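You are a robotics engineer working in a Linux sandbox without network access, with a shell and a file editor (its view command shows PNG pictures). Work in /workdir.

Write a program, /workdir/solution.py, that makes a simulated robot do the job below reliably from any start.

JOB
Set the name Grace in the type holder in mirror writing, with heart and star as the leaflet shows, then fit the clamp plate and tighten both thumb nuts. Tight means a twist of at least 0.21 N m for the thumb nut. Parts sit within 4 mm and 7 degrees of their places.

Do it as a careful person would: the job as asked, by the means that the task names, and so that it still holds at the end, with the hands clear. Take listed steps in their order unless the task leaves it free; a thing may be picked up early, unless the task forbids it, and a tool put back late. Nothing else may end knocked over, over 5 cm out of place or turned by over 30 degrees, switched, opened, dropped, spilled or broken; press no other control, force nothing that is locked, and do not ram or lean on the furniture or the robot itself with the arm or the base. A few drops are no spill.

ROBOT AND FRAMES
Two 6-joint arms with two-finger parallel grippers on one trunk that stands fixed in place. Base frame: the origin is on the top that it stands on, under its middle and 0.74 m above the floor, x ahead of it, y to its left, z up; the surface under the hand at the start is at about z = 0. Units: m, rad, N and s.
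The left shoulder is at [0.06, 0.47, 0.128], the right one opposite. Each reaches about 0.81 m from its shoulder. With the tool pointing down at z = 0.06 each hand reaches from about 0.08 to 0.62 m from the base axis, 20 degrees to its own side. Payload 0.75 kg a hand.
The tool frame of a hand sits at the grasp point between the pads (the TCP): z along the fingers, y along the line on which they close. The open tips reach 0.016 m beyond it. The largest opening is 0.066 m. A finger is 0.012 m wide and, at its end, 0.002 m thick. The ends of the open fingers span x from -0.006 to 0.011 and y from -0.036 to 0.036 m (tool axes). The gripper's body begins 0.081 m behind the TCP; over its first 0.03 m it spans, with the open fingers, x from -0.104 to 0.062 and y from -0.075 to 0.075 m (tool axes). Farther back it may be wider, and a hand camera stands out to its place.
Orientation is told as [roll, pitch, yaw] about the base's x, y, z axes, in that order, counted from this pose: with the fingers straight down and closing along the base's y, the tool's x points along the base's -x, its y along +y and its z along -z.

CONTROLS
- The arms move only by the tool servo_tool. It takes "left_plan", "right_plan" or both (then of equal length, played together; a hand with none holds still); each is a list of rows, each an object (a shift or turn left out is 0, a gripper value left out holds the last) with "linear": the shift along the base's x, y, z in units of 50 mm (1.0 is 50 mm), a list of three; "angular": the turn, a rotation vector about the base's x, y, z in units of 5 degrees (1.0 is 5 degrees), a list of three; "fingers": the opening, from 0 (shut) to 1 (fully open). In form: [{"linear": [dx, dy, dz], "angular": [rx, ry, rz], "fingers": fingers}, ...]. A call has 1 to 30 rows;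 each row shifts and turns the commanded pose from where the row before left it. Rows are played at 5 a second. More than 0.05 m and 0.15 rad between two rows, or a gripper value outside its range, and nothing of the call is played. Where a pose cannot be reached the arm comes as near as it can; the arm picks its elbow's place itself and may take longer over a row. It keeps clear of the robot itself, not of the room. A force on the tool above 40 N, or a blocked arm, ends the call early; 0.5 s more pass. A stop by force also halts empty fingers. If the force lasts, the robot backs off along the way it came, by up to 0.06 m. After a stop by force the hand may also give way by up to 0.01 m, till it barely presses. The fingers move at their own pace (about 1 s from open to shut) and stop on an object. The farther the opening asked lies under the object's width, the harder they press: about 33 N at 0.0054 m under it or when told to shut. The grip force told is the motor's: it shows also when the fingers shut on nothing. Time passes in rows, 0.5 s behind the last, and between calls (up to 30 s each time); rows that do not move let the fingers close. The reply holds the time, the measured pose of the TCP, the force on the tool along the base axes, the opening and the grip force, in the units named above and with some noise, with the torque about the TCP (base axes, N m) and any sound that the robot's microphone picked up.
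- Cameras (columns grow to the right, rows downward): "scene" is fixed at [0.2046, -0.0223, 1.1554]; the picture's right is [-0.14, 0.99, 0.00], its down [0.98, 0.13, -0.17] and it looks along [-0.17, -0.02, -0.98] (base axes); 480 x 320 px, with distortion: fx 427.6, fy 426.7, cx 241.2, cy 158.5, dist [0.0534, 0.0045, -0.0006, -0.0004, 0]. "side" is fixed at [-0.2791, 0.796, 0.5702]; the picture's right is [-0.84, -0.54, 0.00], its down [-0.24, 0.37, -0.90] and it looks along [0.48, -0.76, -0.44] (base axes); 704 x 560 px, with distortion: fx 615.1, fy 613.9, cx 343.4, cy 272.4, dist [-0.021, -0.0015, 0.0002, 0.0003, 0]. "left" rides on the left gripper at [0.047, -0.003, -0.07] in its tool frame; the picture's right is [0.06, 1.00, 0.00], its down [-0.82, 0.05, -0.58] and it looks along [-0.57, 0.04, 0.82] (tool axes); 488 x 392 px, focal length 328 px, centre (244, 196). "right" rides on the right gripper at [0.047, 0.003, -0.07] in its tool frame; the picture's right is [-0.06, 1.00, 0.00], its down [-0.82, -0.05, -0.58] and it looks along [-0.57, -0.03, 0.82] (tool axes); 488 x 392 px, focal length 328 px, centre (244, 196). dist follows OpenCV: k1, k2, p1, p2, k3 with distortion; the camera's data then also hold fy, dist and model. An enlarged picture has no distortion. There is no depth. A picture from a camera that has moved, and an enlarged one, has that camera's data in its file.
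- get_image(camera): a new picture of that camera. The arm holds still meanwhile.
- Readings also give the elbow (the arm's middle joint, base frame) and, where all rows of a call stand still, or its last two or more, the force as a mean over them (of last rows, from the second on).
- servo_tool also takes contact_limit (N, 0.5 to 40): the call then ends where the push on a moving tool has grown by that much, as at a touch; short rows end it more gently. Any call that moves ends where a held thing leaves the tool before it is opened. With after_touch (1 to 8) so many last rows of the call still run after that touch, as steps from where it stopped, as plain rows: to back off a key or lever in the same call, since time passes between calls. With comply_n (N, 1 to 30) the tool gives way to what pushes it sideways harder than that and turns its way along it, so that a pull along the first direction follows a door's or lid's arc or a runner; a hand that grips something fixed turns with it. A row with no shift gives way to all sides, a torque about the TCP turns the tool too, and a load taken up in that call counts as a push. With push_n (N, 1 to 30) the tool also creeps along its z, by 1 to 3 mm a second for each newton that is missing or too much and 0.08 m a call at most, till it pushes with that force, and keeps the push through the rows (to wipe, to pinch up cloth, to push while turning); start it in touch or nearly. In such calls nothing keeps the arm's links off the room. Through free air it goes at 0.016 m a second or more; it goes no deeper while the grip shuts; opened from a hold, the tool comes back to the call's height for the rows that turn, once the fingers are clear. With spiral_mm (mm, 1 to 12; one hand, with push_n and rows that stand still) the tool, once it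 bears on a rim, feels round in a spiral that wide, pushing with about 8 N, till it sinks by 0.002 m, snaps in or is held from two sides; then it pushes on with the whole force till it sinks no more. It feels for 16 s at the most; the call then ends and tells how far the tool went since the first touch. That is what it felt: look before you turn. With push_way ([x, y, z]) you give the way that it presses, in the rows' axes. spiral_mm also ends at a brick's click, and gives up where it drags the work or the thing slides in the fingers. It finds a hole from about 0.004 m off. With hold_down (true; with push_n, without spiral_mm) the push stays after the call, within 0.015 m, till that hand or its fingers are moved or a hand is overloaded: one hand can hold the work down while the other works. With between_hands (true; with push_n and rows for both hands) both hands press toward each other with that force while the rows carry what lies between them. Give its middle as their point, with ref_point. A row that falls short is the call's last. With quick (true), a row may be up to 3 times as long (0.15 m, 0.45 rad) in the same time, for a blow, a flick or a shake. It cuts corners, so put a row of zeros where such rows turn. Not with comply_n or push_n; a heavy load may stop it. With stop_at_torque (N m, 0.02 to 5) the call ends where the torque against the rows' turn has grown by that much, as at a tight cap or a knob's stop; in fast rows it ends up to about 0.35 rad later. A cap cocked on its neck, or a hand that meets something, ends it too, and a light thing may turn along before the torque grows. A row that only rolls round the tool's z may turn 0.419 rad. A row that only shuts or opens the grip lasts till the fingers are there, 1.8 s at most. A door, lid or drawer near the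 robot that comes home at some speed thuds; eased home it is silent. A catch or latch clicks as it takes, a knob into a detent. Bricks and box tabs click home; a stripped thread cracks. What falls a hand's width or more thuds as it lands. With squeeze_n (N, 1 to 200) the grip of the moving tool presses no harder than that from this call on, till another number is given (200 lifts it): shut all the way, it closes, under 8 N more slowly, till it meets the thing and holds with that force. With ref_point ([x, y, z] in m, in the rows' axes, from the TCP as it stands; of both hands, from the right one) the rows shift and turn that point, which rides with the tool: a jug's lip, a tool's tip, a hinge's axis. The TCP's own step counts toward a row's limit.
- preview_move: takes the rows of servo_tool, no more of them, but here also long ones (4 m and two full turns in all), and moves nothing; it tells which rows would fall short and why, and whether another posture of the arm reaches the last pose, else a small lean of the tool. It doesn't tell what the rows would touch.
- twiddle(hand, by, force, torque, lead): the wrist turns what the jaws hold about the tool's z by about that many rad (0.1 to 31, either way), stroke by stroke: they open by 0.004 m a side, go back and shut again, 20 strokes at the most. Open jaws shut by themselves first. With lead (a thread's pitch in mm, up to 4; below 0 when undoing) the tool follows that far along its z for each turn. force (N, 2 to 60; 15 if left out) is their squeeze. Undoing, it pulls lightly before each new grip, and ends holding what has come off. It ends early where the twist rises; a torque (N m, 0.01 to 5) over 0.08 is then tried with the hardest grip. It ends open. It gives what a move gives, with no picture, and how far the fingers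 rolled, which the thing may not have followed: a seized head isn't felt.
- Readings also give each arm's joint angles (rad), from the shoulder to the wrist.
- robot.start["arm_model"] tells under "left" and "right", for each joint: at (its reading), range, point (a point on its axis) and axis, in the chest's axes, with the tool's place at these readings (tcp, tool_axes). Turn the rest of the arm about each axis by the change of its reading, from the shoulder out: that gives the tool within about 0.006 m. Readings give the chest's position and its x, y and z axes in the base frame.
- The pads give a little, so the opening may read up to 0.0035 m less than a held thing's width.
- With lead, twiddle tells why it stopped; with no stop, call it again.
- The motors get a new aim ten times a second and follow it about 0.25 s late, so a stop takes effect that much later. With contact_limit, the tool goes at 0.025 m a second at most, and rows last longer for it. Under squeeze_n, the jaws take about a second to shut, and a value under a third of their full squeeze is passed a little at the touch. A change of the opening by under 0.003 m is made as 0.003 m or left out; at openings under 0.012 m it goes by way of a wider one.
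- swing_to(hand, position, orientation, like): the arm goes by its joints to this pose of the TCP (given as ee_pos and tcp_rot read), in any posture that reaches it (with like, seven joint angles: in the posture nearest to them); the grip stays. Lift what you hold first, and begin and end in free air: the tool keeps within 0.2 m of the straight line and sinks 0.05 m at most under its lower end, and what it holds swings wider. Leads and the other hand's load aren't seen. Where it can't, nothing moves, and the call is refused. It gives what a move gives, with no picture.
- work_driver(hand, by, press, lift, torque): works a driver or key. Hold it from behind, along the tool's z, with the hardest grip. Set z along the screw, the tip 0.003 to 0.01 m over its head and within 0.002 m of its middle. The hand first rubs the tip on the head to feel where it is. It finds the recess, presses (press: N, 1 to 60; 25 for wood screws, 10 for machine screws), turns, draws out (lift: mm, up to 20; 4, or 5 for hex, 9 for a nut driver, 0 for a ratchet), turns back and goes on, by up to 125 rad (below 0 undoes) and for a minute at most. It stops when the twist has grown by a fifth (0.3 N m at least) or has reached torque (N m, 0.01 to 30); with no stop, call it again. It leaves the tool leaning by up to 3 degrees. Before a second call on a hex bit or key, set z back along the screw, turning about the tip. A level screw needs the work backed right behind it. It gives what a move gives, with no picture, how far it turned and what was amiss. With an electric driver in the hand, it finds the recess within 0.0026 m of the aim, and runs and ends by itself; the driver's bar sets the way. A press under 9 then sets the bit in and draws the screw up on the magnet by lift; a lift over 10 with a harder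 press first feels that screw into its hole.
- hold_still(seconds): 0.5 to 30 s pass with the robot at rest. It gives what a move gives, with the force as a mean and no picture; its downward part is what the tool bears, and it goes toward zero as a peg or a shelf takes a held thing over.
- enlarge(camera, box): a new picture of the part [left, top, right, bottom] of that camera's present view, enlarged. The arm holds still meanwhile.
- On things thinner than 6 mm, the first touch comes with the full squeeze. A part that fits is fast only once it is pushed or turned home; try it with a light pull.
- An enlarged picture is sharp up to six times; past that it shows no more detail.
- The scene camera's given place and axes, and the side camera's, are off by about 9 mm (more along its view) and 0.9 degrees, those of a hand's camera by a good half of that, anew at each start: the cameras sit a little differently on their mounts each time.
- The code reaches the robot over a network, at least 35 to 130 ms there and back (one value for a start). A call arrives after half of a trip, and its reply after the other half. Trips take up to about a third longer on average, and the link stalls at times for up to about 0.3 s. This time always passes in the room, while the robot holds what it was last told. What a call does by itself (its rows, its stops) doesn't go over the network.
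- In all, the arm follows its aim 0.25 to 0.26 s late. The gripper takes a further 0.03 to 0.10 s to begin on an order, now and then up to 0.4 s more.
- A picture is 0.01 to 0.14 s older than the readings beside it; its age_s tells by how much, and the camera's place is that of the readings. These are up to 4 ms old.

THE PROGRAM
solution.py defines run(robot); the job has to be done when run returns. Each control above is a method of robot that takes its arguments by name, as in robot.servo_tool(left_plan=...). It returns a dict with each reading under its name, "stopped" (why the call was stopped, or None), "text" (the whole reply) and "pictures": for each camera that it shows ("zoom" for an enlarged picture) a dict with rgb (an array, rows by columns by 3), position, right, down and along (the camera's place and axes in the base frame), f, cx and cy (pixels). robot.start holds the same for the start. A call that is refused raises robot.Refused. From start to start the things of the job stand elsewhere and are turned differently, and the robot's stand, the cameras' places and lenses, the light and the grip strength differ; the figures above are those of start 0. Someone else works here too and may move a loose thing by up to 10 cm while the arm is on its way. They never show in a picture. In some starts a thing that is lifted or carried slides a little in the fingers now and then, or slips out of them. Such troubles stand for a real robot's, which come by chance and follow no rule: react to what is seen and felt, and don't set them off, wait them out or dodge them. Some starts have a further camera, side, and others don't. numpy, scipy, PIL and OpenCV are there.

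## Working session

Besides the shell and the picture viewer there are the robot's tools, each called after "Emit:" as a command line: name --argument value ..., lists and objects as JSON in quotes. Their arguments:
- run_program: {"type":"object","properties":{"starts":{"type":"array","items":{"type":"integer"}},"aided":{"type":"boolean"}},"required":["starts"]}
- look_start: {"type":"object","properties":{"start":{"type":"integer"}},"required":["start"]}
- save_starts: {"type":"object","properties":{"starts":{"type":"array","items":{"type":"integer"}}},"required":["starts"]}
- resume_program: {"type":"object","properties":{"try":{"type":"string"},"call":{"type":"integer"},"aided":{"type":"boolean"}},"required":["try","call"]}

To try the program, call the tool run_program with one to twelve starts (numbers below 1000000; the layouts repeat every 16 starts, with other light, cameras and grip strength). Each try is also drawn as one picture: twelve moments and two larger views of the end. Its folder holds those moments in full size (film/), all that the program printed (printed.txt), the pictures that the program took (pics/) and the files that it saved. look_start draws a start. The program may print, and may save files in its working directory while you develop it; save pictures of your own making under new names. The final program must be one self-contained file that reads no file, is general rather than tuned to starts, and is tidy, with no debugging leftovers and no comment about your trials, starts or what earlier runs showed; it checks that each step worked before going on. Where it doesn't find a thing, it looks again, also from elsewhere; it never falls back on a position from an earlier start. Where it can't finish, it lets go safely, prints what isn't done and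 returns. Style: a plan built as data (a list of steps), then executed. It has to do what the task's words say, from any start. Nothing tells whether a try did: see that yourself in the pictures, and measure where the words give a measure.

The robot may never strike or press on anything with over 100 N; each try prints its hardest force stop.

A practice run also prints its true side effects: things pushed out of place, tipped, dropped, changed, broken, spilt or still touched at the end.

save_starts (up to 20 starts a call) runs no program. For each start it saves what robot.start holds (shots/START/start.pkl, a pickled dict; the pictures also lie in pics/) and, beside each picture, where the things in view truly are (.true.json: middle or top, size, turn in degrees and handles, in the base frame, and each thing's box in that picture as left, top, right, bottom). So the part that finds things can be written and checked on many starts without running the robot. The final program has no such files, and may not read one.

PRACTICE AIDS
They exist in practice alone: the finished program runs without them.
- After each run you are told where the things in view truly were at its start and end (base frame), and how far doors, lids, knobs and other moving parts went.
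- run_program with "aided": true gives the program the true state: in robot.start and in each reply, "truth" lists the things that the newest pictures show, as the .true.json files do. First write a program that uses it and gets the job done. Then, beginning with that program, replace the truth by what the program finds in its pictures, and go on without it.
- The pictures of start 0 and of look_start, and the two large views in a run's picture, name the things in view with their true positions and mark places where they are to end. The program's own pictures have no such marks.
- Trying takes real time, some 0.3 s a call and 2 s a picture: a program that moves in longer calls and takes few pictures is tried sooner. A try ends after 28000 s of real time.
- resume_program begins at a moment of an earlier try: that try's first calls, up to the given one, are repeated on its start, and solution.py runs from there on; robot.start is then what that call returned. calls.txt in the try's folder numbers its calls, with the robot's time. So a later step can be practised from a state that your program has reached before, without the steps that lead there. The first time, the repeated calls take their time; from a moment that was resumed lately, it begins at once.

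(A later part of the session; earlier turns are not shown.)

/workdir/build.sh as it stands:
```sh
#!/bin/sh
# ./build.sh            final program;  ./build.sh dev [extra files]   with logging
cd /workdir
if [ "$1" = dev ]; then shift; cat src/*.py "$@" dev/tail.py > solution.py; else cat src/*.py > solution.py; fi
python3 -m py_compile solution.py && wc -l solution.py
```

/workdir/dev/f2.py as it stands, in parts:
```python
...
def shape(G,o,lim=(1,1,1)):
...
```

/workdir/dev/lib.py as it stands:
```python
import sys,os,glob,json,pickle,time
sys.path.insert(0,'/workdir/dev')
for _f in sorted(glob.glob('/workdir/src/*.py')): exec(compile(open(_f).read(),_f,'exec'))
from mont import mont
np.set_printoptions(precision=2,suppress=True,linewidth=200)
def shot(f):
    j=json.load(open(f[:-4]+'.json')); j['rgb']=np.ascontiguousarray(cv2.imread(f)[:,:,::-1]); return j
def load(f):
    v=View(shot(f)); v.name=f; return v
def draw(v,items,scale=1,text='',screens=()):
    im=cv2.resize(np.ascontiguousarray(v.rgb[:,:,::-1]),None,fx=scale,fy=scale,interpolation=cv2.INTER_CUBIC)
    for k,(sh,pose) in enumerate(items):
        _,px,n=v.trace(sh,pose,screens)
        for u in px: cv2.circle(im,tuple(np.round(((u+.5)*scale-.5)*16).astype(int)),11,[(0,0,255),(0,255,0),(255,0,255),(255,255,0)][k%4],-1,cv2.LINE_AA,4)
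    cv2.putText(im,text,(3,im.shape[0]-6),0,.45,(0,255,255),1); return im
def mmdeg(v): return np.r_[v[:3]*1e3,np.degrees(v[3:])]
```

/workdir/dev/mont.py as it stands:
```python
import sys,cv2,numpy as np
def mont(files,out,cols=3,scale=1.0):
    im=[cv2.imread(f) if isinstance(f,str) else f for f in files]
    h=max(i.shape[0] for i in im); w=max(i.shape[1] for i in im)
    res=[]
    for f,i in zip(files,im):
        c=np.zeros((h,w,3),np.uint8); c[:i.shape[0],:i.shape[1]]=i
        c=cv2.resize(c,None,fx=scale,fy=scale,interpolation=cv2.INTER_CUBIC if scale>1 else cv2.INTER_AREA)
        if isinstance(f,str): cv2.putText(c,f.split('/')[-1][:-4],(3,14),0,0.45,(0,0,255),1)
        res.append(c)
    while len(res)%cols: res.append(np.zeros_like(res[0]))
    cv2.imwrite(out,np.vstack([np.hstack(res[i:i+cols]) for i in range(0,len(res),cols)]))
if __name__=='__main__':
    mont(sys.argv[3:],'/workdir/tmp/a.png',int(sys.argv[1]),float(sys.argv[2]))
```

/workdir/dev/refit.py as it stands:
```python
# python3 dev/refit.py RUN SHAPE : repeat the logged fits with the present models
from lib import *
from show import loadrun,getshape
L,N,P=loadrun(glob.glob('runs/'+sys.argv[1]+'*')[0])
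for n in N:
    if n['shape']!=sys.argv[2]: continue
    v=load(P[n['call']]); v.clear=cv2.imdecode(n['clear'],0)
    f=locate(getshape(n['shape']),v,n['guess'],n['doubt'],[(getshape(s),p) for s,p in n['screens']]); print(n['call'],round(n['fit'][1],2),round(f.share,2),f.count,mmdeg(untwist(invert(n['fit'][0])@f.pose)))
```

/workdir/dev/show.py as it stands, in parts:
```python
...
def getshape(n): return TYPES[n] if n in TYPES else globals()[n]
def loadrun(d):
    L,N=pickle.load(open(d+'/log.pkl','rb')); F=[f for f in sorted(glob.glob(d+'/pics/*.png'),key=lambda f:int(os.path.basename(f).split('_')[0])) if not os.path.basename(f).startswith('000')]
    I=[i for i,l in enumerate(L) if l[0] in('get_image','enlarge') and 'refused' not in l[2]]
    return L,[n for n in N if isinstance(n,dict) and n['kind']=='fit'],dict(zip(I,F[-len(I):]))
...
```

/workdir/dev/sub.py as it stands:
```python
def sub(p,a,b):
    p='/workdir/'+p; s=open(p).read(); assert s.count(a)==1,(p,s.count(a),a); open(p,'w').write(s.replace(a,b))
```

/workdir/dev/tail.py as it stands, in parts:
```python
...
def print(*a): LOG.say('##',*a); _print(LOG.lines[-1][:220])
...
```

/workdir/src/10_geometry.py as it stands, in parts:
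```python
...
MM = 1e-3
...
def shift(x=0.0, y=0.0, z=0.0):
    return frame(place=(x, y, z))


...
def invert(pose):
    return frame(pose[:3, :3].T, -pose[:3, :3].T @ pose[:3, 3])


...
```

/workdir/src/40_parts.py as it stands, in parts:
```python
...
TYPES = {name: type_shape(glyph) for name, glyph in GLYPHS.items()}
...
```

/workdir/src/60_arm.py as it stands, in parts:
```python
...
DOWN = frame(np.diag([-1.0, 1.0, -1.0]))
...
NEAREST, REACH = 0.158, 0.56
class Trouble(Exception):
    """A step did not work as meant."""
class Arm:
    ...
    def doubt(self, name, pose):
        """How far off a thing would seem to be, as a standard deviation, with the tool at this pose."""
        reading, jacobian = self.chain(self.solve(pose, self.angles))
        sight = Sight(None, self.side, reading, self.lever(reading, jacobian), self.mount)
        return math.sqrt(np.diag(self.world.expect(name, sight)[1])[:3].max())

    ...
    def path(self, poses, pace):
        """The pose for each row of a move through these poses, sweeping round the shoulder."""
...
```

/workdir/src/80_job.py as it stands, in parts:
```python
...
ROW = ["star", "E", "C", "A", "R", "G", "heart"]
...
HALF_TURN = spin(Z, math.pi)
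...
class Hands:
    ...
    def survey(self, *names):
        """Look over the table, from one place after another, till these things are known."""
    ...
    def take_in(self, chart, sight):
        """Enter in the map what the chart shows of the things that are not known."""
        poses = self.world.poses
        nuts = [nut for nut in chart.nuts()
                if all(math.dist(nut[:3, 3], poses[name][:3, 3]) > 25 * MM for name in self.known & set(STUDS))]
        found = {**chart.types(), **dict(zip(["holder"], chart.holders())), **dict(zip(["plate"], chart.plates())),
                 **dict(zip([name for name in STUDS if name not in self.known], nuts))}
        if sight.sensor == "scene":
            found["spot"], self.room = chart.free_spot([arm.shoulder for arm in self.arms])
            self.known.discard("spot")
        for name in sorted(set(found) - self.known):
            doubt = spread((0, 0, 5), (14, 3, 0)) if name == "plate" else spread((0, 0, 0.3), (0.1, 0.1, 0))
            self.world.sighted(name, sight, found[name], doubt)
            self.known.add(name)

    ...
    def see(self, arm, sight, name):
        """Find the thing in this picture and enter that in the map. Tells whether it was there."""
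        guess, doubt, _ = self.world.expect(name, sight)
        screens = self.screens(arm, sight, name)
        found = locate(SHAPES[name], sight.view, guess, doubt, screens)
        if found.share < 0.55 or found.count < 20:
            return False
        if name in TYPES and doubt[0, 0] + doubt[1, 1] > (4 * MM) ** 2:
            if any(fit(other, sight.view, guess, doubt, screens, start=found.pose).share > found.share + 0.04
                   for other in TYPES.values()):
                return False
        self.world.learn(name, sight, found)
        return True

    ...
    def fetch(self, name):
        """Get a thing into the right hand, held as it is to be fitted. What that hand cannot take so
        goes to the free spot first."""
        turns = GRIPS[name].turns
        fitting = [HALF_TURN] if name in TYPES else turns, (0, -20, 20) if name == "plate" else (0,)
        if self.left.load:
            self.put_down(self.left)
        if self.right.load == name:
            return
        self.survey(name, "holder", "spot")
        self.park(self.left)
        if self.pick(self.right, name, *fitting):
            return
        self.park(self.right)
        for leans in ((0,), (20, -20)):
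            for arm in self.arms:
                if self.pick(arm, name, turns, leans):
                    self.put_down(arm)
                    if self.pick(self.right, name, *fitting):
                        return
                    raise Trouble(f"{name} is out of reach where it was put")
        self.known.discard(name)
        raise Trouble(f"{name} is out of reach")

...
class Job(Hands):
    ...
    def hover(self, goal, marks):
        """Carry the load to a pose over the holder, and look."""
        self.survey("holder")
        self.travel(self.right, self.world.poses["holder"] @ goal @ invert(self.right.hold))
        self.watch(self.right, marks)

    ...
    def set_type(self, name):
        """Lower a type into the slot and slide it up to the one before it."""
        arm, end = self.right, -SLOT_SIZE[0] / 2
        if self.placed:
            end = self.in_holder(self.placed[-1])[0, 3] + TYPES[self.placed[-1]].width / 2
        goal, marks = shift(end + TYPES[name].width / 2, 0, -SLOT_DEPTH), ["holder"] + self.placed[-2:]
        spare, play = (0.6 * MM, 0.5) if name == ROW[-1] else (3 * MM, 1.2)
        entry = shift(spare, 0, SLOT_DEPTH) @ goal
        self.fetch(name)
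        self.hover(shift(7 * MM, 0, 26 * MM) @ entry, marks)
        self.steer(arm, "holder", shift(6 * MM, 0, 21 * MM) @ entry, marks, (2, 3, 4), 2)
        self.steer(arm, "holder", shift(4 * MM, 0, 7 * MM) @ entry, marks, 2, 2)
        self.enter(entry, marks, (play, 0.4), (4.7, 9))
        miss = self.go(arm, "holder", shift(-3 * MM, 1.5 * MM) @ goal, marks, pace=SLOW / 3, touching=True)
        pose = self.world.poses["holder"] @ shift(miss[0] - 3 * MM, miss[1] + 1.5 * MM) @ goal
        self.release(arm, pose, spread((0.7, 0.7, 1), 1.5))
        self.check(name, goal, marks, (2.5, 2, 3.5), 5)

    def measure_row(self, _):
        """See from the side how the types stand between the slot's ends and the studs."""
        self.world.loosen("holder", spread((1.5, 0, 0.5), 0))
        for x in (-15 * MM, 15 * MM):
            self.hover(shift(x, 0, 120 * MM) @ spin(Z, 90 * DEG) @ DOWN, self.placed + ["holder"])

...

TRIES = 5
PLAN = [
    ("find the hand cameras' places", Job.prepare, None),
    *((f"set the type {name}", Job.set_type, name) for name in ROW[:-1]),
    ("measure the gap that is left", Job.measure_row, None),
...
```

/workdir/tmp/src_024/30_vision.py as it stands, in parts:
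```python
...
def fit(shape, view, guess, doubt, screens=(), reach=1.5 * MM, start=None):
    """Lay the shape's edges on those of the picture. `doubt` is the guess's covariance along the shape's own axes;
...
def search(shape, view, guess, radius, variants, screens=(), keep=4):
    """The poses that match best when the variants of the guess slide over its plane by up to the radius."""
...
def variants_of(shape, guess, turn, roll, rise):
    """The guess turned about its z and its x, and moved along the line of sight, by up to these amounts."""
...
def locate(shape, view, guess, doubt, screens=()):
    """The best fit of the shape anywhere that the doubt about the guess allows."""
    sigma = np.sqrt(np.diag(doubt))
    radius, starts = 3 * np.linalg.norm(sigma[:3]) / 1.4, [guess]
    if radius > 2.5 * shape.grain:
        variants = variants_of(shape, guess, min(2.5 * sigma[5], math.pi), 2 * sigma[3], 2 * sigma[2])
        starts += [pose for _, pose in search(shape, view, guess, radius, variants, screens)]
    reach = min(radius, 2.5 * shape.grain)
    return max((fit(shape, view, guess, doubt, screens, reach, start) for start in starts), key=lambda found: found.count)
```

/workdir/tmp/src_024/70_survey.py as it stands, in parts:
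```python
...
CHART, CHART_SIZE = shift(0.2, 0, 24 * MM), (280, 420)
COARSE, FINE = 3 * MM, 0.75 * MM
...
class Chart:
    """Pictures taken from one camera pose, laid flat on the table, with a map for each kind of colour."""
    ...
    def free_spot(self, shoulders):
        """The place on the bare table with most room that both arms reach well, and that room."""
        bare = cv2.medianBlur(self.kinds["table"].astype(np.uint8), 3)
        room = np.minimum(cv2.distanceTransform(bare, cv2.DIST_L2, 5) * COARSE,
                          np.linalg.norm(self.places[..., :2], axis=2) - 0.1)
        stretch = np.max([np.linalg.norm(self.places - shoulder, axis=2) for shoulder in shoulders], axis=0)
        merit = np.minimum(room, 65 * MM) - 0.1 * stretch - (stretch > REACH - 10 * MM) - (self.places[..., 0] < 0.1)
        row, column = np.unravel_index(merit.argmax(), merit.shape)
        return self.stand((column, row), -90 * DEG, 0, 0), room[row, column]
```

View /workdir/tmp/a.png

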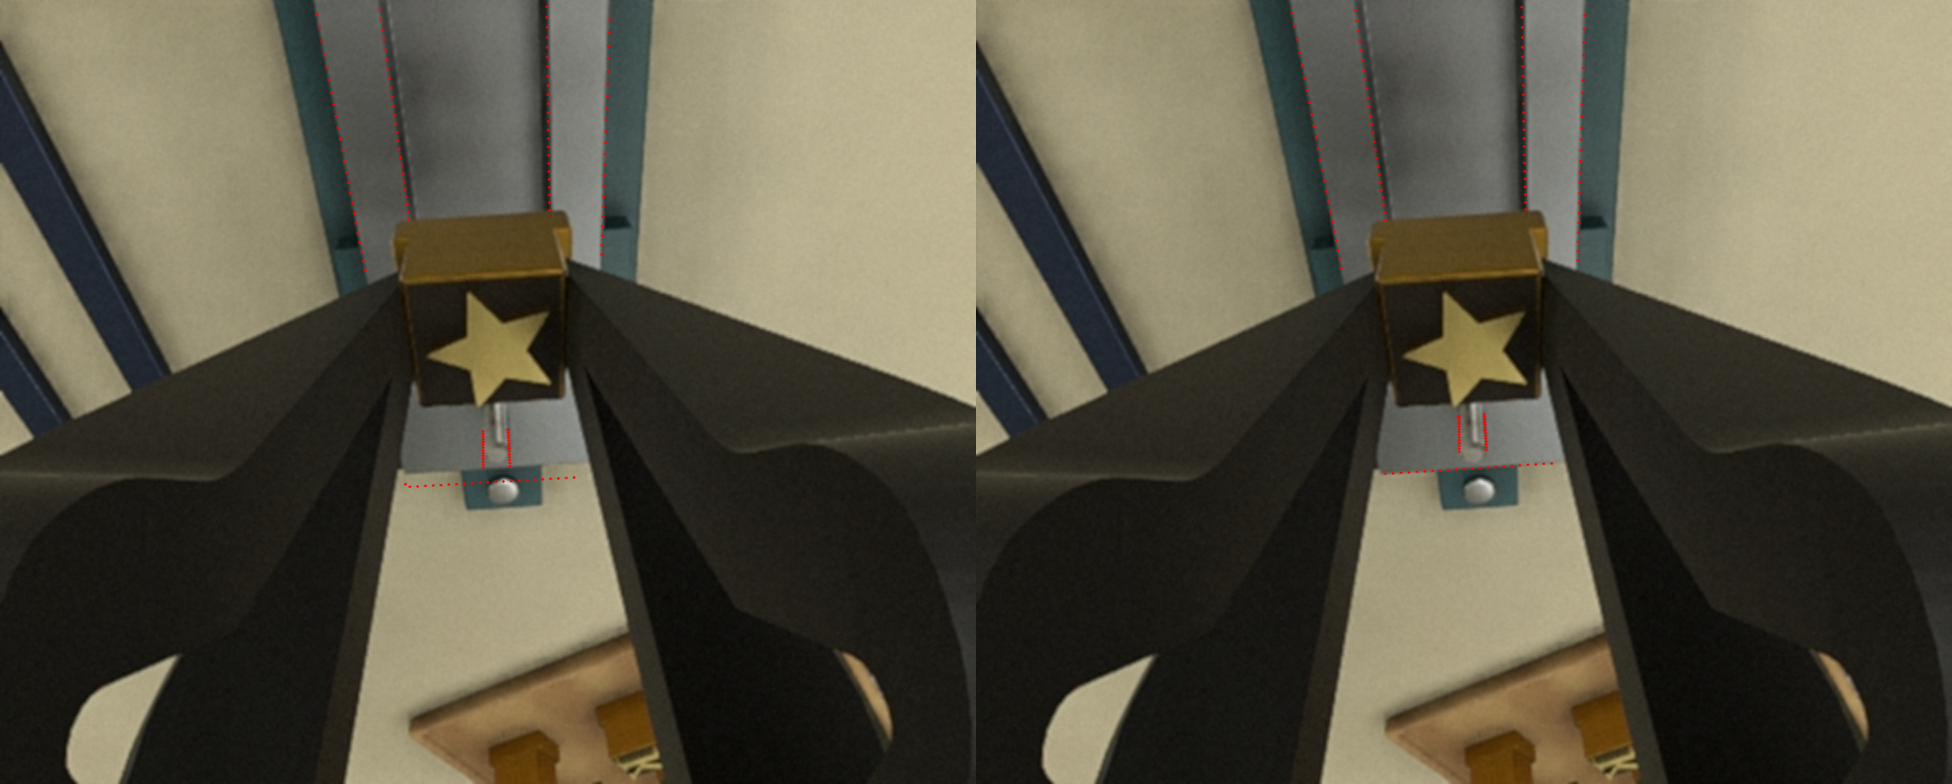

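```bash
cd /workdir && cat > tmp/ed.py <<'E'
import sys; sys.path.insert(0,'/workdir/dev')
from sub import sub
sub('src/30_vision.py','''    radius, starts = 3 * np.linalg.norm(sigma[:3]) / 1.4, [guess]
    if radius > 2.5 * shape.grain:
        variants = variants_of(shape, guess, min(2.5 * sigma[5], math.pi), 2 * sigma[3], 2 * sigma[2])
        starts += [pose for _, pose in search(shape, view, guess, radius, variants, screens)]
    reach = min(radius, 2.5 * shape.grain)
    return max((fit(shape, view, guess, doubt, screens, reach, start) for start in starts), key=lambda found: found.count)
''','''    radius, reach = 3 * np.linalg.norm(sigma[:3]) / 1.4, 2.5 * shape.grain
    if radius <= reach:
        return fit(shape, view, guess, doubt, screens, radius)
    variants = variants_of(shape, guess, min(2.5 * sigma[5], math.pi), 2 * sigma[3], 2 * sigma[2])
    starts = [guess] + [pose for _, pose in search(shape, view, guess, radius, variants, screens)]
    fits = [fit(shape, view, guess, doubt, screens, reach, start) for start in starts]
    fits += [fit(shape, view, guess, doubt, screens, reach, found.pose) for found in fits if found.share > 0.4]
    return max(fits, key=lambda found: found.count)
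''')
sub('src/70_survey.py','''        merit = np.minimum(room, 65 * MM) - 0.1 * stretch - (stretch > REACH - 10 * MM) - (self.places[..., 0] < 0.1)
''','''        strain = 0.1 * stretch + np.maximum(stretch - (REACH - 40 * MM), 0)
        merit = np.minimum(room, 55 * MM) - strain - (self.places[..., 0] < 0.1)
''')
E
python3 tmp/ed.py
cat > dev/s4.py <<'E'
# free spot on the saved scene pictures
from lib import *
ims=[]
for s in range(16):
    f=glob.glob(f'shots/{s}/pics/*scene.png')[0]; v=load(f); ch=Chart([v],v.told); sh=[np.array([.06,y,0]) for y in(.47,-.47)]
    spot,room=ch.free_spot(sh); print(s,(spot[:2,3]*1e3).round(),round(room*1e3),[round(np.linalg.norm(spot[:3,3]-a)*1e3) for a in sh])
    im=ch.image[:,:,::-1].astype(np.uint8).copy(); u=((spot[:2,3]-CHART[:2,3])/FINE+np.array(im.shape[1::-1])/2); cv2.circle(im,tuple(u.astype(int)),int(room/FINE),(255,0,255),3)
    im=np.ascontiguousarray(np.rot90(im)[:,::-1]); h,w=im.shape[:2]; ims.append(cv2.resize(im[h//2-400:h//2+400,w//2-450:w//2+450],None,fx=.42,fy=.42,interpolation=cv2.INTER_AREA))
mont(ims,'tmp/a.png',4,1)
E
python3 dev/s4.py; python3 dev/refit.py 032_start74 HOLDER | head -3
```

```text
0 [180. -23.] 55 [507, 463]
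1 [161.   1.] 57 [480, 481]
2 [171.   4.] 56 [479, 487]
3 [173.  -9.] 55 [492, 475]
4 [160.  -0.] 57 [481, 480]
5 [221. -25.] 43 [520, 474]
6 [157. -19.] 55 [499, 461]
7 [162. -14.] 56 [495, 467]
8 [161.   1.] 56 [479, 482]
9 [152. -42.] 53 [521, 437]
10 [147. -45.] 50 [522, 434]
11 [163.   4.] 57 [477, 485]
12 [158.  -2.] 54 [482, 478]
13 [149. -40.] 50 [518, 439]
14 [127. -30.] 30 [504, 445]
15 [143. -41.] 46 [518, 437]
44 0.66 0.83 121 [ 4.36  0.23 -0.37  0.09  0.04  0.31]
46 0.66 0.66 98 [0. 0. 0. 0. 0. 0.]
48 0.66 0.66 97 [0. 0. 0. 0. 0. 0.]
```

View /workdir/tmp/a.png

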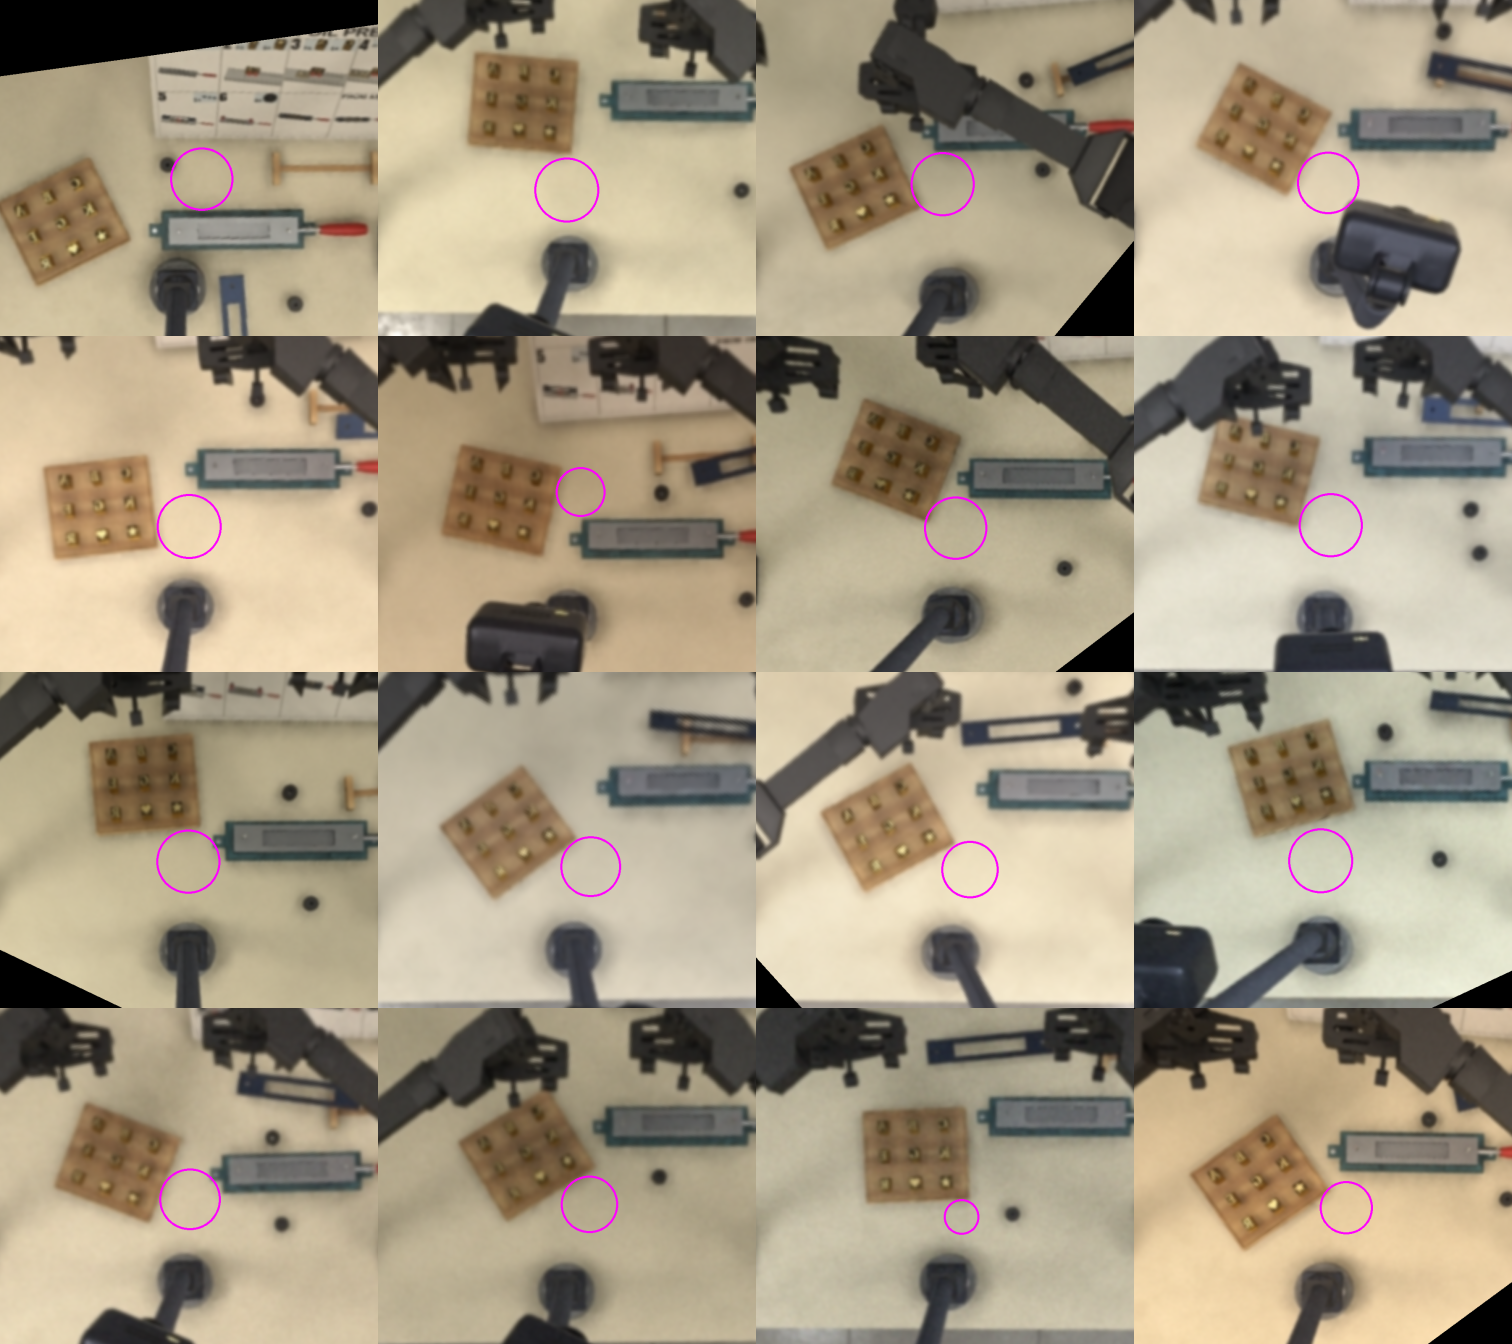

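```bash
cd /workdir && cat > dev/i1.py <<'E'
# margin of the right type over the others in logged fits
from lib import *
from show import loadrun,getshape
for r in sys.argv[1:]:
    L,N,P=loadrun(glob.glob('runs/'+r+'*')[0]); out=[]; t0=time.time()
    for n in N:
        if n['shape'] not in TYPES or n['fit'][1]<.55 or any(s in TYPES for s,_ in n['screens'] ) and len(n['screens'])>99: continue
        if abs(n['doubt'][1,1]-(0.2*MM)**2)<1e-8 : continue
        v=load(P[n['call']]); v.clear=cv2.imdecode(n['clear'],0); sc=[(getshape(s),p) for s,p in n['screens']]
        if np.linalg.norm(n['guess'][:3,3])<0.1: continue
        h=[p for s,p in n['screens'] if s=='HOLDER'][0]; q=(invert(h)@n['guess'])[:3,3]
        if abs(q[1])<.03 and abs(q[0])<.1: continue
        o={k:fit(t,v,n['guess'],n['doubt'],sc,start=n['fit'][0]).share for k,t in TYPES.items() if k!=n['shape']}; k=max(o,key=o.get)
        out.append((round(n['fit'][1]-o[k],2),n['call'],n['shape'],round(n['fit'][1],2),k,round(np.linalg.norm(n['guess'][:3,3])*1e3)))
    print(r,len(out),round(time.time()-t0),sorted(out)[:8])
E
python3 dev/i1.py 032_start69 030_start67 030_start64 027_start57
```

```text
032_start69 47 8 [(0.07, 338, 'G', 0.83, 'C', 115), (0.08, 336, 'G', 0.85, 'C', 131), (0.1, 334, 'G', 0.88, 'C', 160), (0.11, 100, 'E', 0.87, 'B', 164), (0.11, 160, 'C', 0.84, 'G', 161), (0.11, 162, 'C', 0.8, 'G', 130), (0.12, 85, 'E', 0.81, 'B', 114), (0.13, 102, 'E', 0.84, 'B', 130)]
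030_start67 47 7 [(0.1, 148, 'C', 0.76, 'G', 110), (0.11, 316, 'G', 0.81, 'C', 124), (0.12, 30, 'star', 0.85, 'heart', 230), (0.13, 314, 'G', 0.86, 'C', 157), (0.13, 318, 'G', 0.82, 'C', 112), (0.15, 160, 'C', 0.83, 'G', 155), (0.15, 293, 'G', 0.81, 'C', 160), (0.16, 102, 'E', 0.85, 'B', 153)]
030_start64 57 8 [(0.07, 379, 'G', 0.77, 'C', 117), (0.07, 383, 'G', 0.75, 'C', 110), (0.09, 197, 'C', 0.79, 'G', 163), (0.11, 356, 'G', 0.8, 'C', 168), (0.11, 358, 'G', 0.76, 'C', 131), (0.11, 362, 'G', 0.76, 'C', 116), (0.11, 377, 'G', 0.83, 'C', 160), (0.11, 381, 'G', 0.78, 'C', 123)]Traceback (most recent call last):
  File "/workdir/dev/i1.py", line 11, in <module>
    h=[p for s,p in n['screens'] if s=='HOLDER'][0]; q=(invert(h)@n['guess'])[:3,3]
      ~~~~~~~~~~~~~~~~~~~~~~~~~~~~~~~~~~~~~~~~~~^^^
IndexError: list index out of range
```

```bash
cd /workdir && cat > tmp/ed.py <<'E'
import sys; sys.path.insert(0,'/workdir/dev')
from sub import sub
sub('src/70_survey.py','''        room = np.minimum(cv2.distanceTransform(bare, cv2.DIST_L2, 5) * COARSE,
                          np.linalg.norm(self.places[..., :2], axis=2) - 0.1)
''','''        room = cv2.distanceTransform(bare, cv2.DIST_L2, 5) * COARSE
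        from_trunk = np.linalg.norm(self.places[..., :2], axis=2) - 0.1
''')
sub('src/70_survey.py','''np.minimum(room, 55 * MM) - strain''','''np.minimum(np.minimum(room, from_trunk), 55 * MM) - strain''')
sub('src/80_job.py','''        if name in TYPES and doubt[0, 0] + doubt[1, 1] > (4 * MM) ** 2:
''','''        if name in TYPES and name not in self.placed:
''')
sub('src/80_job.py','''                        return
                    raise Trouble(f"{name} is out of reach where it was put")
''','''                        return
                    self.known.discard("spot")
                    raise Trouble(f"{name} is out of reach where it was put")
''')
sub('src/80_job.py','''        spare, play = (0.6 * MM, 0.5) if name == ROW[-1] else (3 * MM, 1.2)
''','''        spare, play = {ROW[0]: (6 * MM, 2), ROW[-1]: (0.6 * MM, 0.5)}.get(name, (3 * MM, 1.2))
''')
sub('src/80_job.py','''    def measure_row(self, _):
        """See from the side how the types stand between the slot's ends and the studs."""
''','''    def measure_holder(self, _):
        """See the empty holder from the side, and from its handle as the hand will come to it."""
        self.survey("holder")
        self.measure_row(None)
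        self.hover(shift(-40 * MM, 0, 75 * MM) @ HALF_TURN @ DOWN, ["holder"])

    def measure_row(self, _):
        """See from the side how the types stand between the slot's ends and the studs."""
''')
sub('src/80_job.py','''    *((f"set the type {name}", Job.set_type''','''    ("measure the holder", Job.measure_holder, None),
    *((f"set the type {name}", Job.set_type''')
sub('src/80_job.py','TRIES = 5','TRIES = 7')
E
python3 tmp/ed.py && ./build.sh dev
```

```text
1451 solution.py
```

Emit:
run_program --starts '[79,92,90]'

```text
start 79: the program ran to its end; ended at 756 s after 785 calls; force stops 0; side effects: none; picture: runs/033_start79/film.png
truly, at the start (base frame, m): star type middle [0.181, 0.047, 0.017], turned -54.0 degrees; letter e type middle [0.159, 0.167, 0.017], turned -57.0 degrees; letter c type middle [0.265, 0.108, 0.017], turned -54.0 degrees; letter a type middle [0.201, 0.197, 0.017], turned -57.0 degrees; letter r type middle [0.117, 0.136, 0.017], turned -57.0 degrees; letter g type middle [0.191, 0.122, 0.017], turned -51.0 degrees; heart type middle [0.149, 0.092, 0.017], turned -51.0 degrees; clamp plate middle [0.371, -0.339, 0.016], turned -77.0 degrees; thumb nut middle [0.308, -0.179, 0.008], turned 97.0 degrees; thumb nut middle [0.168, -0.321, 0.008], turned 164.0 degrees; letter b type middle [0.233, 0.153, 0.017], turned -51.0 degrees; type holder middle [0.25, -0.213, 0.024], turned -90.0 degrees; letter k type middle [0.223, 0.077, 0.017], turned -54.0 degrees; type case middle [0.191, 0.122, 0.004], turned -54.0 degrees; plate rest middle [0.38, -0.262, 0.007], turned -97.0 degrees; leaflet middle [0.567, -0.14, 0.133], turned -94.0 degrees
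truly, at the end (base frame, m): star type middle [0.251, -0.096, 0.03], turned -90.0 degrees; letter e type middle [0.251, -0.114, 0.03], turned -90.0 degrees; letter c type middle [0.199, -0.033, 0.008], turned 119.0 degrees; letter a type middle [0.201, 0.197, 0.017], turned -57.0 degrees; letter r type middle [0.117, 0.136, 0.017], turned -57.0 degrees; letter g type middle [0.191, 0.122, 0.017], turned -51.0 degrees; heart type middle [0.149, 0.092, 0.017], turned -51.0 degrees; clamp plate middle [0.371, -0.339, 0.016], turned -77.0 degrees; thumb nut middle [0.308, -0.179, 0.008], turned 97.0 degrees; thumb nut middle [0.168, -0.321, 0.008], turned 164.0 degrees; type holder middle [0.25, -0.212, 0.024], turned -90.0 degrees; letter b type middle [0.233, 0.153, 0.017], turned -51.0 degrees; type case middle [0.191, 0.122, 0.004], turned -54.0 degrees; plate rest middle [0.38, -0.262, 0.007], turned -97.0 degrees; letter k type middle [0.223, 0.077, 0.017], turned -54.0 degrees; leaflet middle [0.567, -0.14, 0.133], turned -94.0 degrees
133 t153 ## set the type C: the left arm was stopped: stopped in row 10 (left hand): the held thing left the tool; the commanded pose is now the measured one
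243 t250 ## set the type C: cannot find C
351 t348 ## set the type C: cannot find C
459 t446 ## set the type C: cannot find C
566 t545 ## set the type C: cannot find C
675 t644 ## set the type C: cannot find C
783 t744 ## set the type C: cannot find C
785 t756 ## Not done: set the type C; set the type A; set the type R; set the type G; measure the gap that is left; set the type heart; measure the row; fit the clamp plate; screw on the far nut; screw on the near nut; t
calls 786 time 755.6 cpu 201.0

start 92: the program ran to its end; ended at 967 s after 846 calls; force stops 0; side effects: none; picture: runs/033_start92/film.png
truly, at the start (base frame, m): star type middle [0.156, 0.092, 0.017], turned -112.0 degrees; letter e type middle [0.246, 0.174, 0.017], turned -115.0 degrees; letter c type middle [0.252, 0.053, 0.017], turned -112.0 degrees; letter a type middle [0.294, 0.154, 0.017], turned -115.0 degrees; letter r type middle [0.198, 0.194, 0.017], turned -115.0 degrees; letter g type middle [0.225, 0.123, 0.017], turned -109.0 degrees; heart type middle [0.177, 0.143, 0.017], turned -109.0 degrees; clamp plate middle [0.349, -0.218, 0.012], turned 80.0 degrees; thumb nut middle [0.103, -0.179, 0.008], turned -106.0 degrees; thumb nut middle [0.263, -0.166, 0.008], turned -64.0 degrees; letter b type middle [0.273, 0.104, 0.017], turned -109.0 degrees; type case middle [0.225, 0.123, 0.004], turned -112.0 degrees; letter k type middle [0.204, 0.072, 0.017], turned -112.0 degrees; type holder middle [0.2, -0.263, 0.024], turned -90.0 degrees; leaflet middle [0.544, -0.234, 0.133], turned -91.0 degrees; plate rest middle [0.31, -0.37, 0.007], turned -90.0 degrees
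truly, at the end (base frame, m): star type middle [0.2, -0.147, 0.03], turned -90.0 degrees; letter e type middle [0.2, -0.165, 0.03], turned -90.0 degrees; letter c type middle [0.2, -0.181, 0.03], turned -90.0 degrees; letter a type middle [0.2, -0.198, 0.03], turned -90.0 degrees; letter r type middle [0.2, -0.216, 0.03], turned -90.0 degrees; letter g type middle [0.199, -0.234, 0.03], turned -90.0 degrees; heart type middle [0.2, -0.253, 0.03], turned -90.0 degrees; clamp plate middle [0.2, -0.2, 0.029], turned 90.0 degrees; thumb nut middle [0.199, -0.103, 0.039], turned 94.0 degrees; thumb nut middle [0.199, -0.298, 0.039], turned 168.0 degrees; type holder middle [0.199, -0.263, 0.024], turned -90.0 degrees; plate rest middle [0.31, -0.37, 0.007], turned -90.0 degrees; type case middle [0.225, 0.123, 0.004], turned -112.0 degrees; letter b type middle [0.273, 0.104, 0.017], turned -109.0 degrees; letter k type middle [0.204, 0.072, 0.017], turned -112.0 degrees; leaflet middle [0.544, -0.234, 0.133], turned -91.0 degrees
846 t967 ## Done.
calls 847 time 967.4 cpu 46.6

start 90: the program ran to its end; ended at 1151 s after 929 calls; force stops 0; side effects: none; picture: runs/033_start90/film.png
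truly, at the start (base frame, m): star type middle [0.209, 0.04, 0.017], turned -61.0 degrees; letter e type middle [0.201, 0.161, 0.017], turned -64.0 degrees; letter c type middle [0.3, 0.09, 0.017], turned -61.0 degrees; letter a type middle [0.246, 0.186, 0.017], turned -64.0 degrees; letter r type middle [0.155, 0.135, 0.017], turned -64.0 degrees; letter g type middle [0.227, 0.113, 0.017], turned -58.0 degrees; heart type middle [0.182, 0.088, 0.017], turned -58.0 degrees; clamp plate middle [0.41, -0.135, 0.003], turned -85.0 degrees; thumb nut middle [0.148, -0.37, 0.008], turned -171.0 degrees; thumb nut middle [0.485, -0.223, 0.008], turned -71.0 degrees; type holder middle [0.3, -0.263, 0.024], turned -90.0 degrees; letter b type middle [0.273, 0.138, 0.017], turned -58.0 degrees; letter k type middle [0.254, 0.065, 0.017], turned -61.0 degrees; type case middle [0.227, 0.113, 0.004], turned -61.0 degrees; plate rest middle [0.41, -0.37, 0.007], turned -90.0 degrees; leaflet middle [0.641, -0.137, 0.133], turned -89.0 degrees
truly, at the end (base frame, m): star type middle [0.3, -0.147, 0.03], turned -90.0 degrees; letter e type middle [0.3, -0.165, 0.03], turned -90.0 degrees; letter c type middle [0.3, -0.181, 0.03], turned -90.0 degrees; letter a type middle [0.3, -0.198, 0.03], turned -90.0 degrees; letter r type middle [0.3, -0.216, 0.03], turned -90.0 degrees; letter g type middle [0.3, -0.234, 0.03], turned -90.0 degrees; heart type middle [0.3, -0.252, 0.03], turned -90.0 degrees; clamp plate middle [0.3, -0.2, 0.029], turned -90.0 degrees; thumb nut middle [0.299, -0.298, 0.039], turned 125.0 degrees; thumb nut middle [0.299, -0.103, 0.039], turned -153.0 degrees; type holder middle [0.299, -0.263, 0.024], turned -90.0 degrees; letter b type middle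 [0.273, 0.138, 0.017], turned -58.0 degrees; type case middle [0.227, 0.113, 0.004], turned -61.0 degrees; plate rest middle [0.41, -0.37, 0.007], turned -90.0 degrees; letter k type middle [0.254, 0.065, 0.017], turned -61.0 degrees
79 t86 ## set the type E: E is not where it was
299 t356 ## set the type R: the right arm was stopped: stopped in row 4 (right hand): the held thing left the tool; the commanded pose is now the measured one
486 t585 ## fit the clamp plate: the right arm was stopped: stopped in row 4 (right hand): the held thing left the tool; the commanded pose is now the measured one
929 t1151 ## Done.
calls 930 time 1151.1 cpu 62.1
```

```bash
cd /workdir; grep -n -B8 -A6 "left the tool" runs/033_start79/trace.txt | cut -c1-220 | head -40; grep -n -B4 -A12 "left the tool" runs/033_start90/trace.txt | cut -c1-220 | head -70; sed -n 128,140p runs/033_start79/calls.txt | cut -c1-200
```

```text
41-113 t129   go r holder [-37.9   1.5  -8. ] miss [ 3.5 -0.9  1.  -0.2 -0.8 -0.1] F [-2.3, -6.3, 1.4] E0.86 HO0.87 st0.96
42-117 t133   check E [ 0.2  0.3  0.3 -0.6 -0.3  0. ] E0.82
43-117 t133 STEP set the type C
44-117 t133   pick right C False [  0.   0.   0.   0. 180.   0.] 0.032
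45-123 t143   go l C [ 1.  -0.  44.8] miss [ 1.7  0.2  2.6 -0.  -0.5 -0.5] F [0.5, -0.2, 0.3] C0.80
46-125 t145   go l C [ 1.  -0.  28.3] miss [-0.1  0.6  1.8  0.1 -0.2 -0.2] F [-0.2, -0.8, 1.0] C0.75
47-127 t146   go l C [ 1.  -0.  28.3] miss [ 0.1  0.1  1.1 -0.2 -0.3 -0.3] F [0.1, -0.5, 0.4] C0.74
48-130 t149   pick left C True [ -1.4   0.1 -29.4   0.1   0.6   0.1] 0.0202
49:133 t153   ! servo_tool stopped in row 10 (left hand): the held thing left the tool; the commanded pose is now the measured one []
50:133 t153 ## set the type C: the left arm was stopped: stopped in row 10 (left hand): the held thing left the tool; the commanded pose is now the measured one
51-135 t155   ! swing_to None []
52-162 t173   take_in ['A', 'B', 'E', 'G', 'K', 'R', 'far nut', 'heart', 'holder', 'near nut', 'plate', 'spot', 'star'] room 0.046 he0.96 A0.91 K0.89 R0.88 B0.83 G0.81 he0.61 he0.61 he0.57 he0.55 he0.55
53-185 t186   take_in ['A', 'B', 'E', 'G', 'K', 'R', 'far nut', 'heart', 'holder', 'near nut', 'plate', 'spot', 'star'] room 0.046 he0.95 K0.91 A0.90 R0.89 B0.84 G0.82 he0.62 he0.60 he0.55 he0.55 he0.55
54-196 t203   take_in ['A', 'B', 'E', 'G', 'K', 'R', 'far nut', 'heart', 'holder', 'near nut', 'plate', 'spot', 'star'] room 0.046 he0.63 he0.61 he0.60 he0.59 he0.58 he0.57 he0.57 he0.55 he0.54 he0.51 he0.46
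55-207 t215   take_in ['A', 'B', 'E', 'G', 'K', 'R', 'far nut', 'heart', 'holder', 'near nut', 'plate', 'spot', 'star'] room 0.046 st0.87 A0.59 A0.59 he0.58 he0.58 K0.52 he0.52 he0.48 he0.48 he0.48 he0.48
56-219 t226   take_in ['A', 'B', 'E', 'G', 'K', 'R', 'far nut', 'heart', 'holder', 'near nut', 'plate', 'spot', 'star'] room 0.046 he0.60 he0.58 he0.58 he0.55 he0.51 he0.50 he0.50 he0.49 he0.48 he0.48 he0.47
93-291 t347   go r R [-1.   0.  44.8] miss [-1.6  1.1  0.5  0.2  0.2 -0.1] F [0.7, 2.2, -0.1] R0.83
94-293 t349   go r R [-1.   0.  28.3] miss [ 0.  -0.5  1.3 -0.2  0.1  0.1] F [0.0, 0.2, -1.5] R0.81
95-295 t350   go r R [-1.   0.  28.3] miss [ 0.3  0.1  0.3 -0.  -0.1 -0.1] F [0.2, -0.7, -0.4] R0.82
96-298 t353   pick right R True [ -1.6  -0.1 -36.6  -1.3   0.2 179.7] 0.0201
97:299 t356   ! servo_tool stopped in row 4 (right hand): the held thing left the tool; the commanded pose is now the measured one []
98:299 t356 ## set the type R: the right arm was stopped: stopped in row 4 (right hand): the held thing left the tool; the commanded pose is now the measured one
99-303 t360   ! swing_to None []
100-333 t375   take_in ['A', 'B', 'C', 'E', 'G', 'K', 'R', 'far nut', 'heart', 'holder', 'near nut', 'plate', 'spot', 'star'] room 0.038 he0.96 K0.91 G0.90 R0.90 B0.86 st0.56 st0.55 st0.55 he0.53 he0.53 he0.51
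101-340 t401   go r R [-1.   0.  44.8] miss [-1.  -0.2  1.3  0.1  0.  -0.1] F [0.0, 1.1, -0.7] R0.83
102-342 t403   go r R [-1.   0.  28.3] miss [-0.6  0.3  0.6  0.2  0.1  0.1] F [0.2, 2.8, 0.0] R0.82
103-345 t406   pick right R True [ -1.7  -0.  -28.7   0.1  -0.4 180. ] 0.0201
104-347 t410   hover R0.88 HO0.90 C0.91 A0.82 rowX [-54.1 -35.8 -19.6  -2. ]
105-349 t412   go r holder [24.9  0.  21. ] miss [-1.   0.2  1.4  0.2  0.2 -0.2] F [-0.6, -0.6, -0.8] R0.90 HO0.89 C0.93 A0.98
106-351 t414   go r holder [22.9  0.   7. ] miss [-1.6  1.5  0.8  0.3  0.1 -0.1] F [-0.1, 0.2, -1.7] R0.87 HO0.93 C0.96 A0.89
107-351 t414   enter [18.9  0.   0. ]
108-353 t416   go r holder [18.9  0.   2. ] miss [ 0.2  0.1  0.1  0.2 -0.4 -0.3] F [-0.4, -0.5, -1.0] R0.83 HO0.93 C0.94 A0.90
109-355 t418   go r holder [18.9  0.  -4.7] miss [-0.7  0.8  0.6  0.1 -0.1 -0.3] F [0.8, 1.6, -0.5] R0.81 HO0.94 C0.96 A0.94
110-357 t419   go r holder [18.9  0.  -9. ] miss [-0.9  0.8  0.   0.1 -0.1 -0.2] F [0.2, 1.9, 2.2] R0.77 R0.79 HO0.93 C0.98 A0.95
--
160-475 t569 STEP fit the clamp plate
161-480 t578   go r plate [ 2.  -0.1 26.8] miss [-0.2 -1.9  1.2  0.6  0.1 -0.1] F [0.6, -0.4, -0.3] PL0.88
162-482 t580   go r plate [ 2.  -0.1 17.3] miss [ 0.6 -0.5  0.2  0.1  0.3  0.1] F [1.5, 0.7, 6.6] PL0.87
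163-485 t583   pick right plate True [ -2.7   0.1 -17.8   0.2  -0.2  -0.1] 0.0435
164:486 t585   ! servo_tool stopped in row 4 (right hand): the held thing left the tool; the commanded pose is now the measured one []
165:486 t585 ## fit the clamp plate: the right arm was stopped: stopped in row 4 (right hand): the held thing left the tool; the commanded pose is now the measured one
166-490 t589   ! swing_to None []
167-520 t605   take_in ['A', 'B', 'C', 'E', 'G', 'K', 'R', 'far nut', 'heart', 'holder', 'near nut', 'plate', 'spot', 'star'] room 0.053 K0.89 B0.87 he0.58 st0.57 st0.56 he0.55 st0.54 he0.53 he0.52 he0.50 he0.50
168-527 t632   go r plate [ 2.  -0.2 26.9] miss [ 0.1  0.7 -1.8 -0.4  0.3 -0.2] F [1.0, 2.6, 0.2] PL0.85
169-529 t633   go r plate [ 2.  -0.2 17.4] miss [-0.2 -0.9  0.6 -0.4 -0.1 -0.2] F [0.6, 0.1, 1.7] PL0.87
170-532 t636   pick right plate True [ -1.8   0.2 -18.2   0.6  -0.4   0.1] 0.0435
171-534 t640   hover PL0.84 st0.91 E0.86 C0.81 A0.84 R0.91 rowX [-53.5 -35.3 -19.2  -1.7  16.6  34.6  53.3]
172-536 t642   go r holder [ 0.  0. 22.] miss [-2.4  2.5  5.5  0.1  0.6  0. ] F [1.8, 2.1, -2.3] PL0.84 st0.95 E0.88 C0.89 A0.90 R0.97
173-538 t644   go r holder [ 0.  0. 22.] miss [-0.1  0.6 -0.4 -0.3 -0.1 -0.1] F [0.4, 0.1, -3.8] PL0.87 st0.94 E0.94 C0.89 A0.91 R0.93
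174-538 t644   enter [ 0.  0. 16.]
175-540 t645   go r holder [ 0.  0. 18.] miss [ 0.9 -0.4  0.5  0.1 -0.3 -0.3] F [-0.4, 1.0, -3.2] PL0.86 st0.80 E0.81 C0.81 A0.90 R0.98
176-542 t646   go r holder [ 0.  0. 18.] miss [-0.2 -0.  -0.5 -0.1  0.   0.2] F [1.2, 2.3, -2.1] PL0.87 st0.75 E0.84 C0.84 A0.88 R0.89
177-544 t648   go r holder [ 0.   0.  12.6] miss [-1.1  0.5  4.4  0.4  0.2  0.3] F [-1.3, -1.5, 6.1] PL0.85 st0.85 E0.91 C0.87 A0.87 R0.91
128 148.0 s servo_tool
129 149.4 s servo_tool
130 149.5 s get_image
131 149.6 s preview_move
132 149.7 s preview_move
133 152.7 s servo_tool
134 154.2 s servo_tool
135 155.0 s swing_to
136 156.6 s servo_tool
137 157.7 s servo_tool
138 159.1 s servo_tool
139 165.7 s servo_tool
140 167.9 s servo_tool
```

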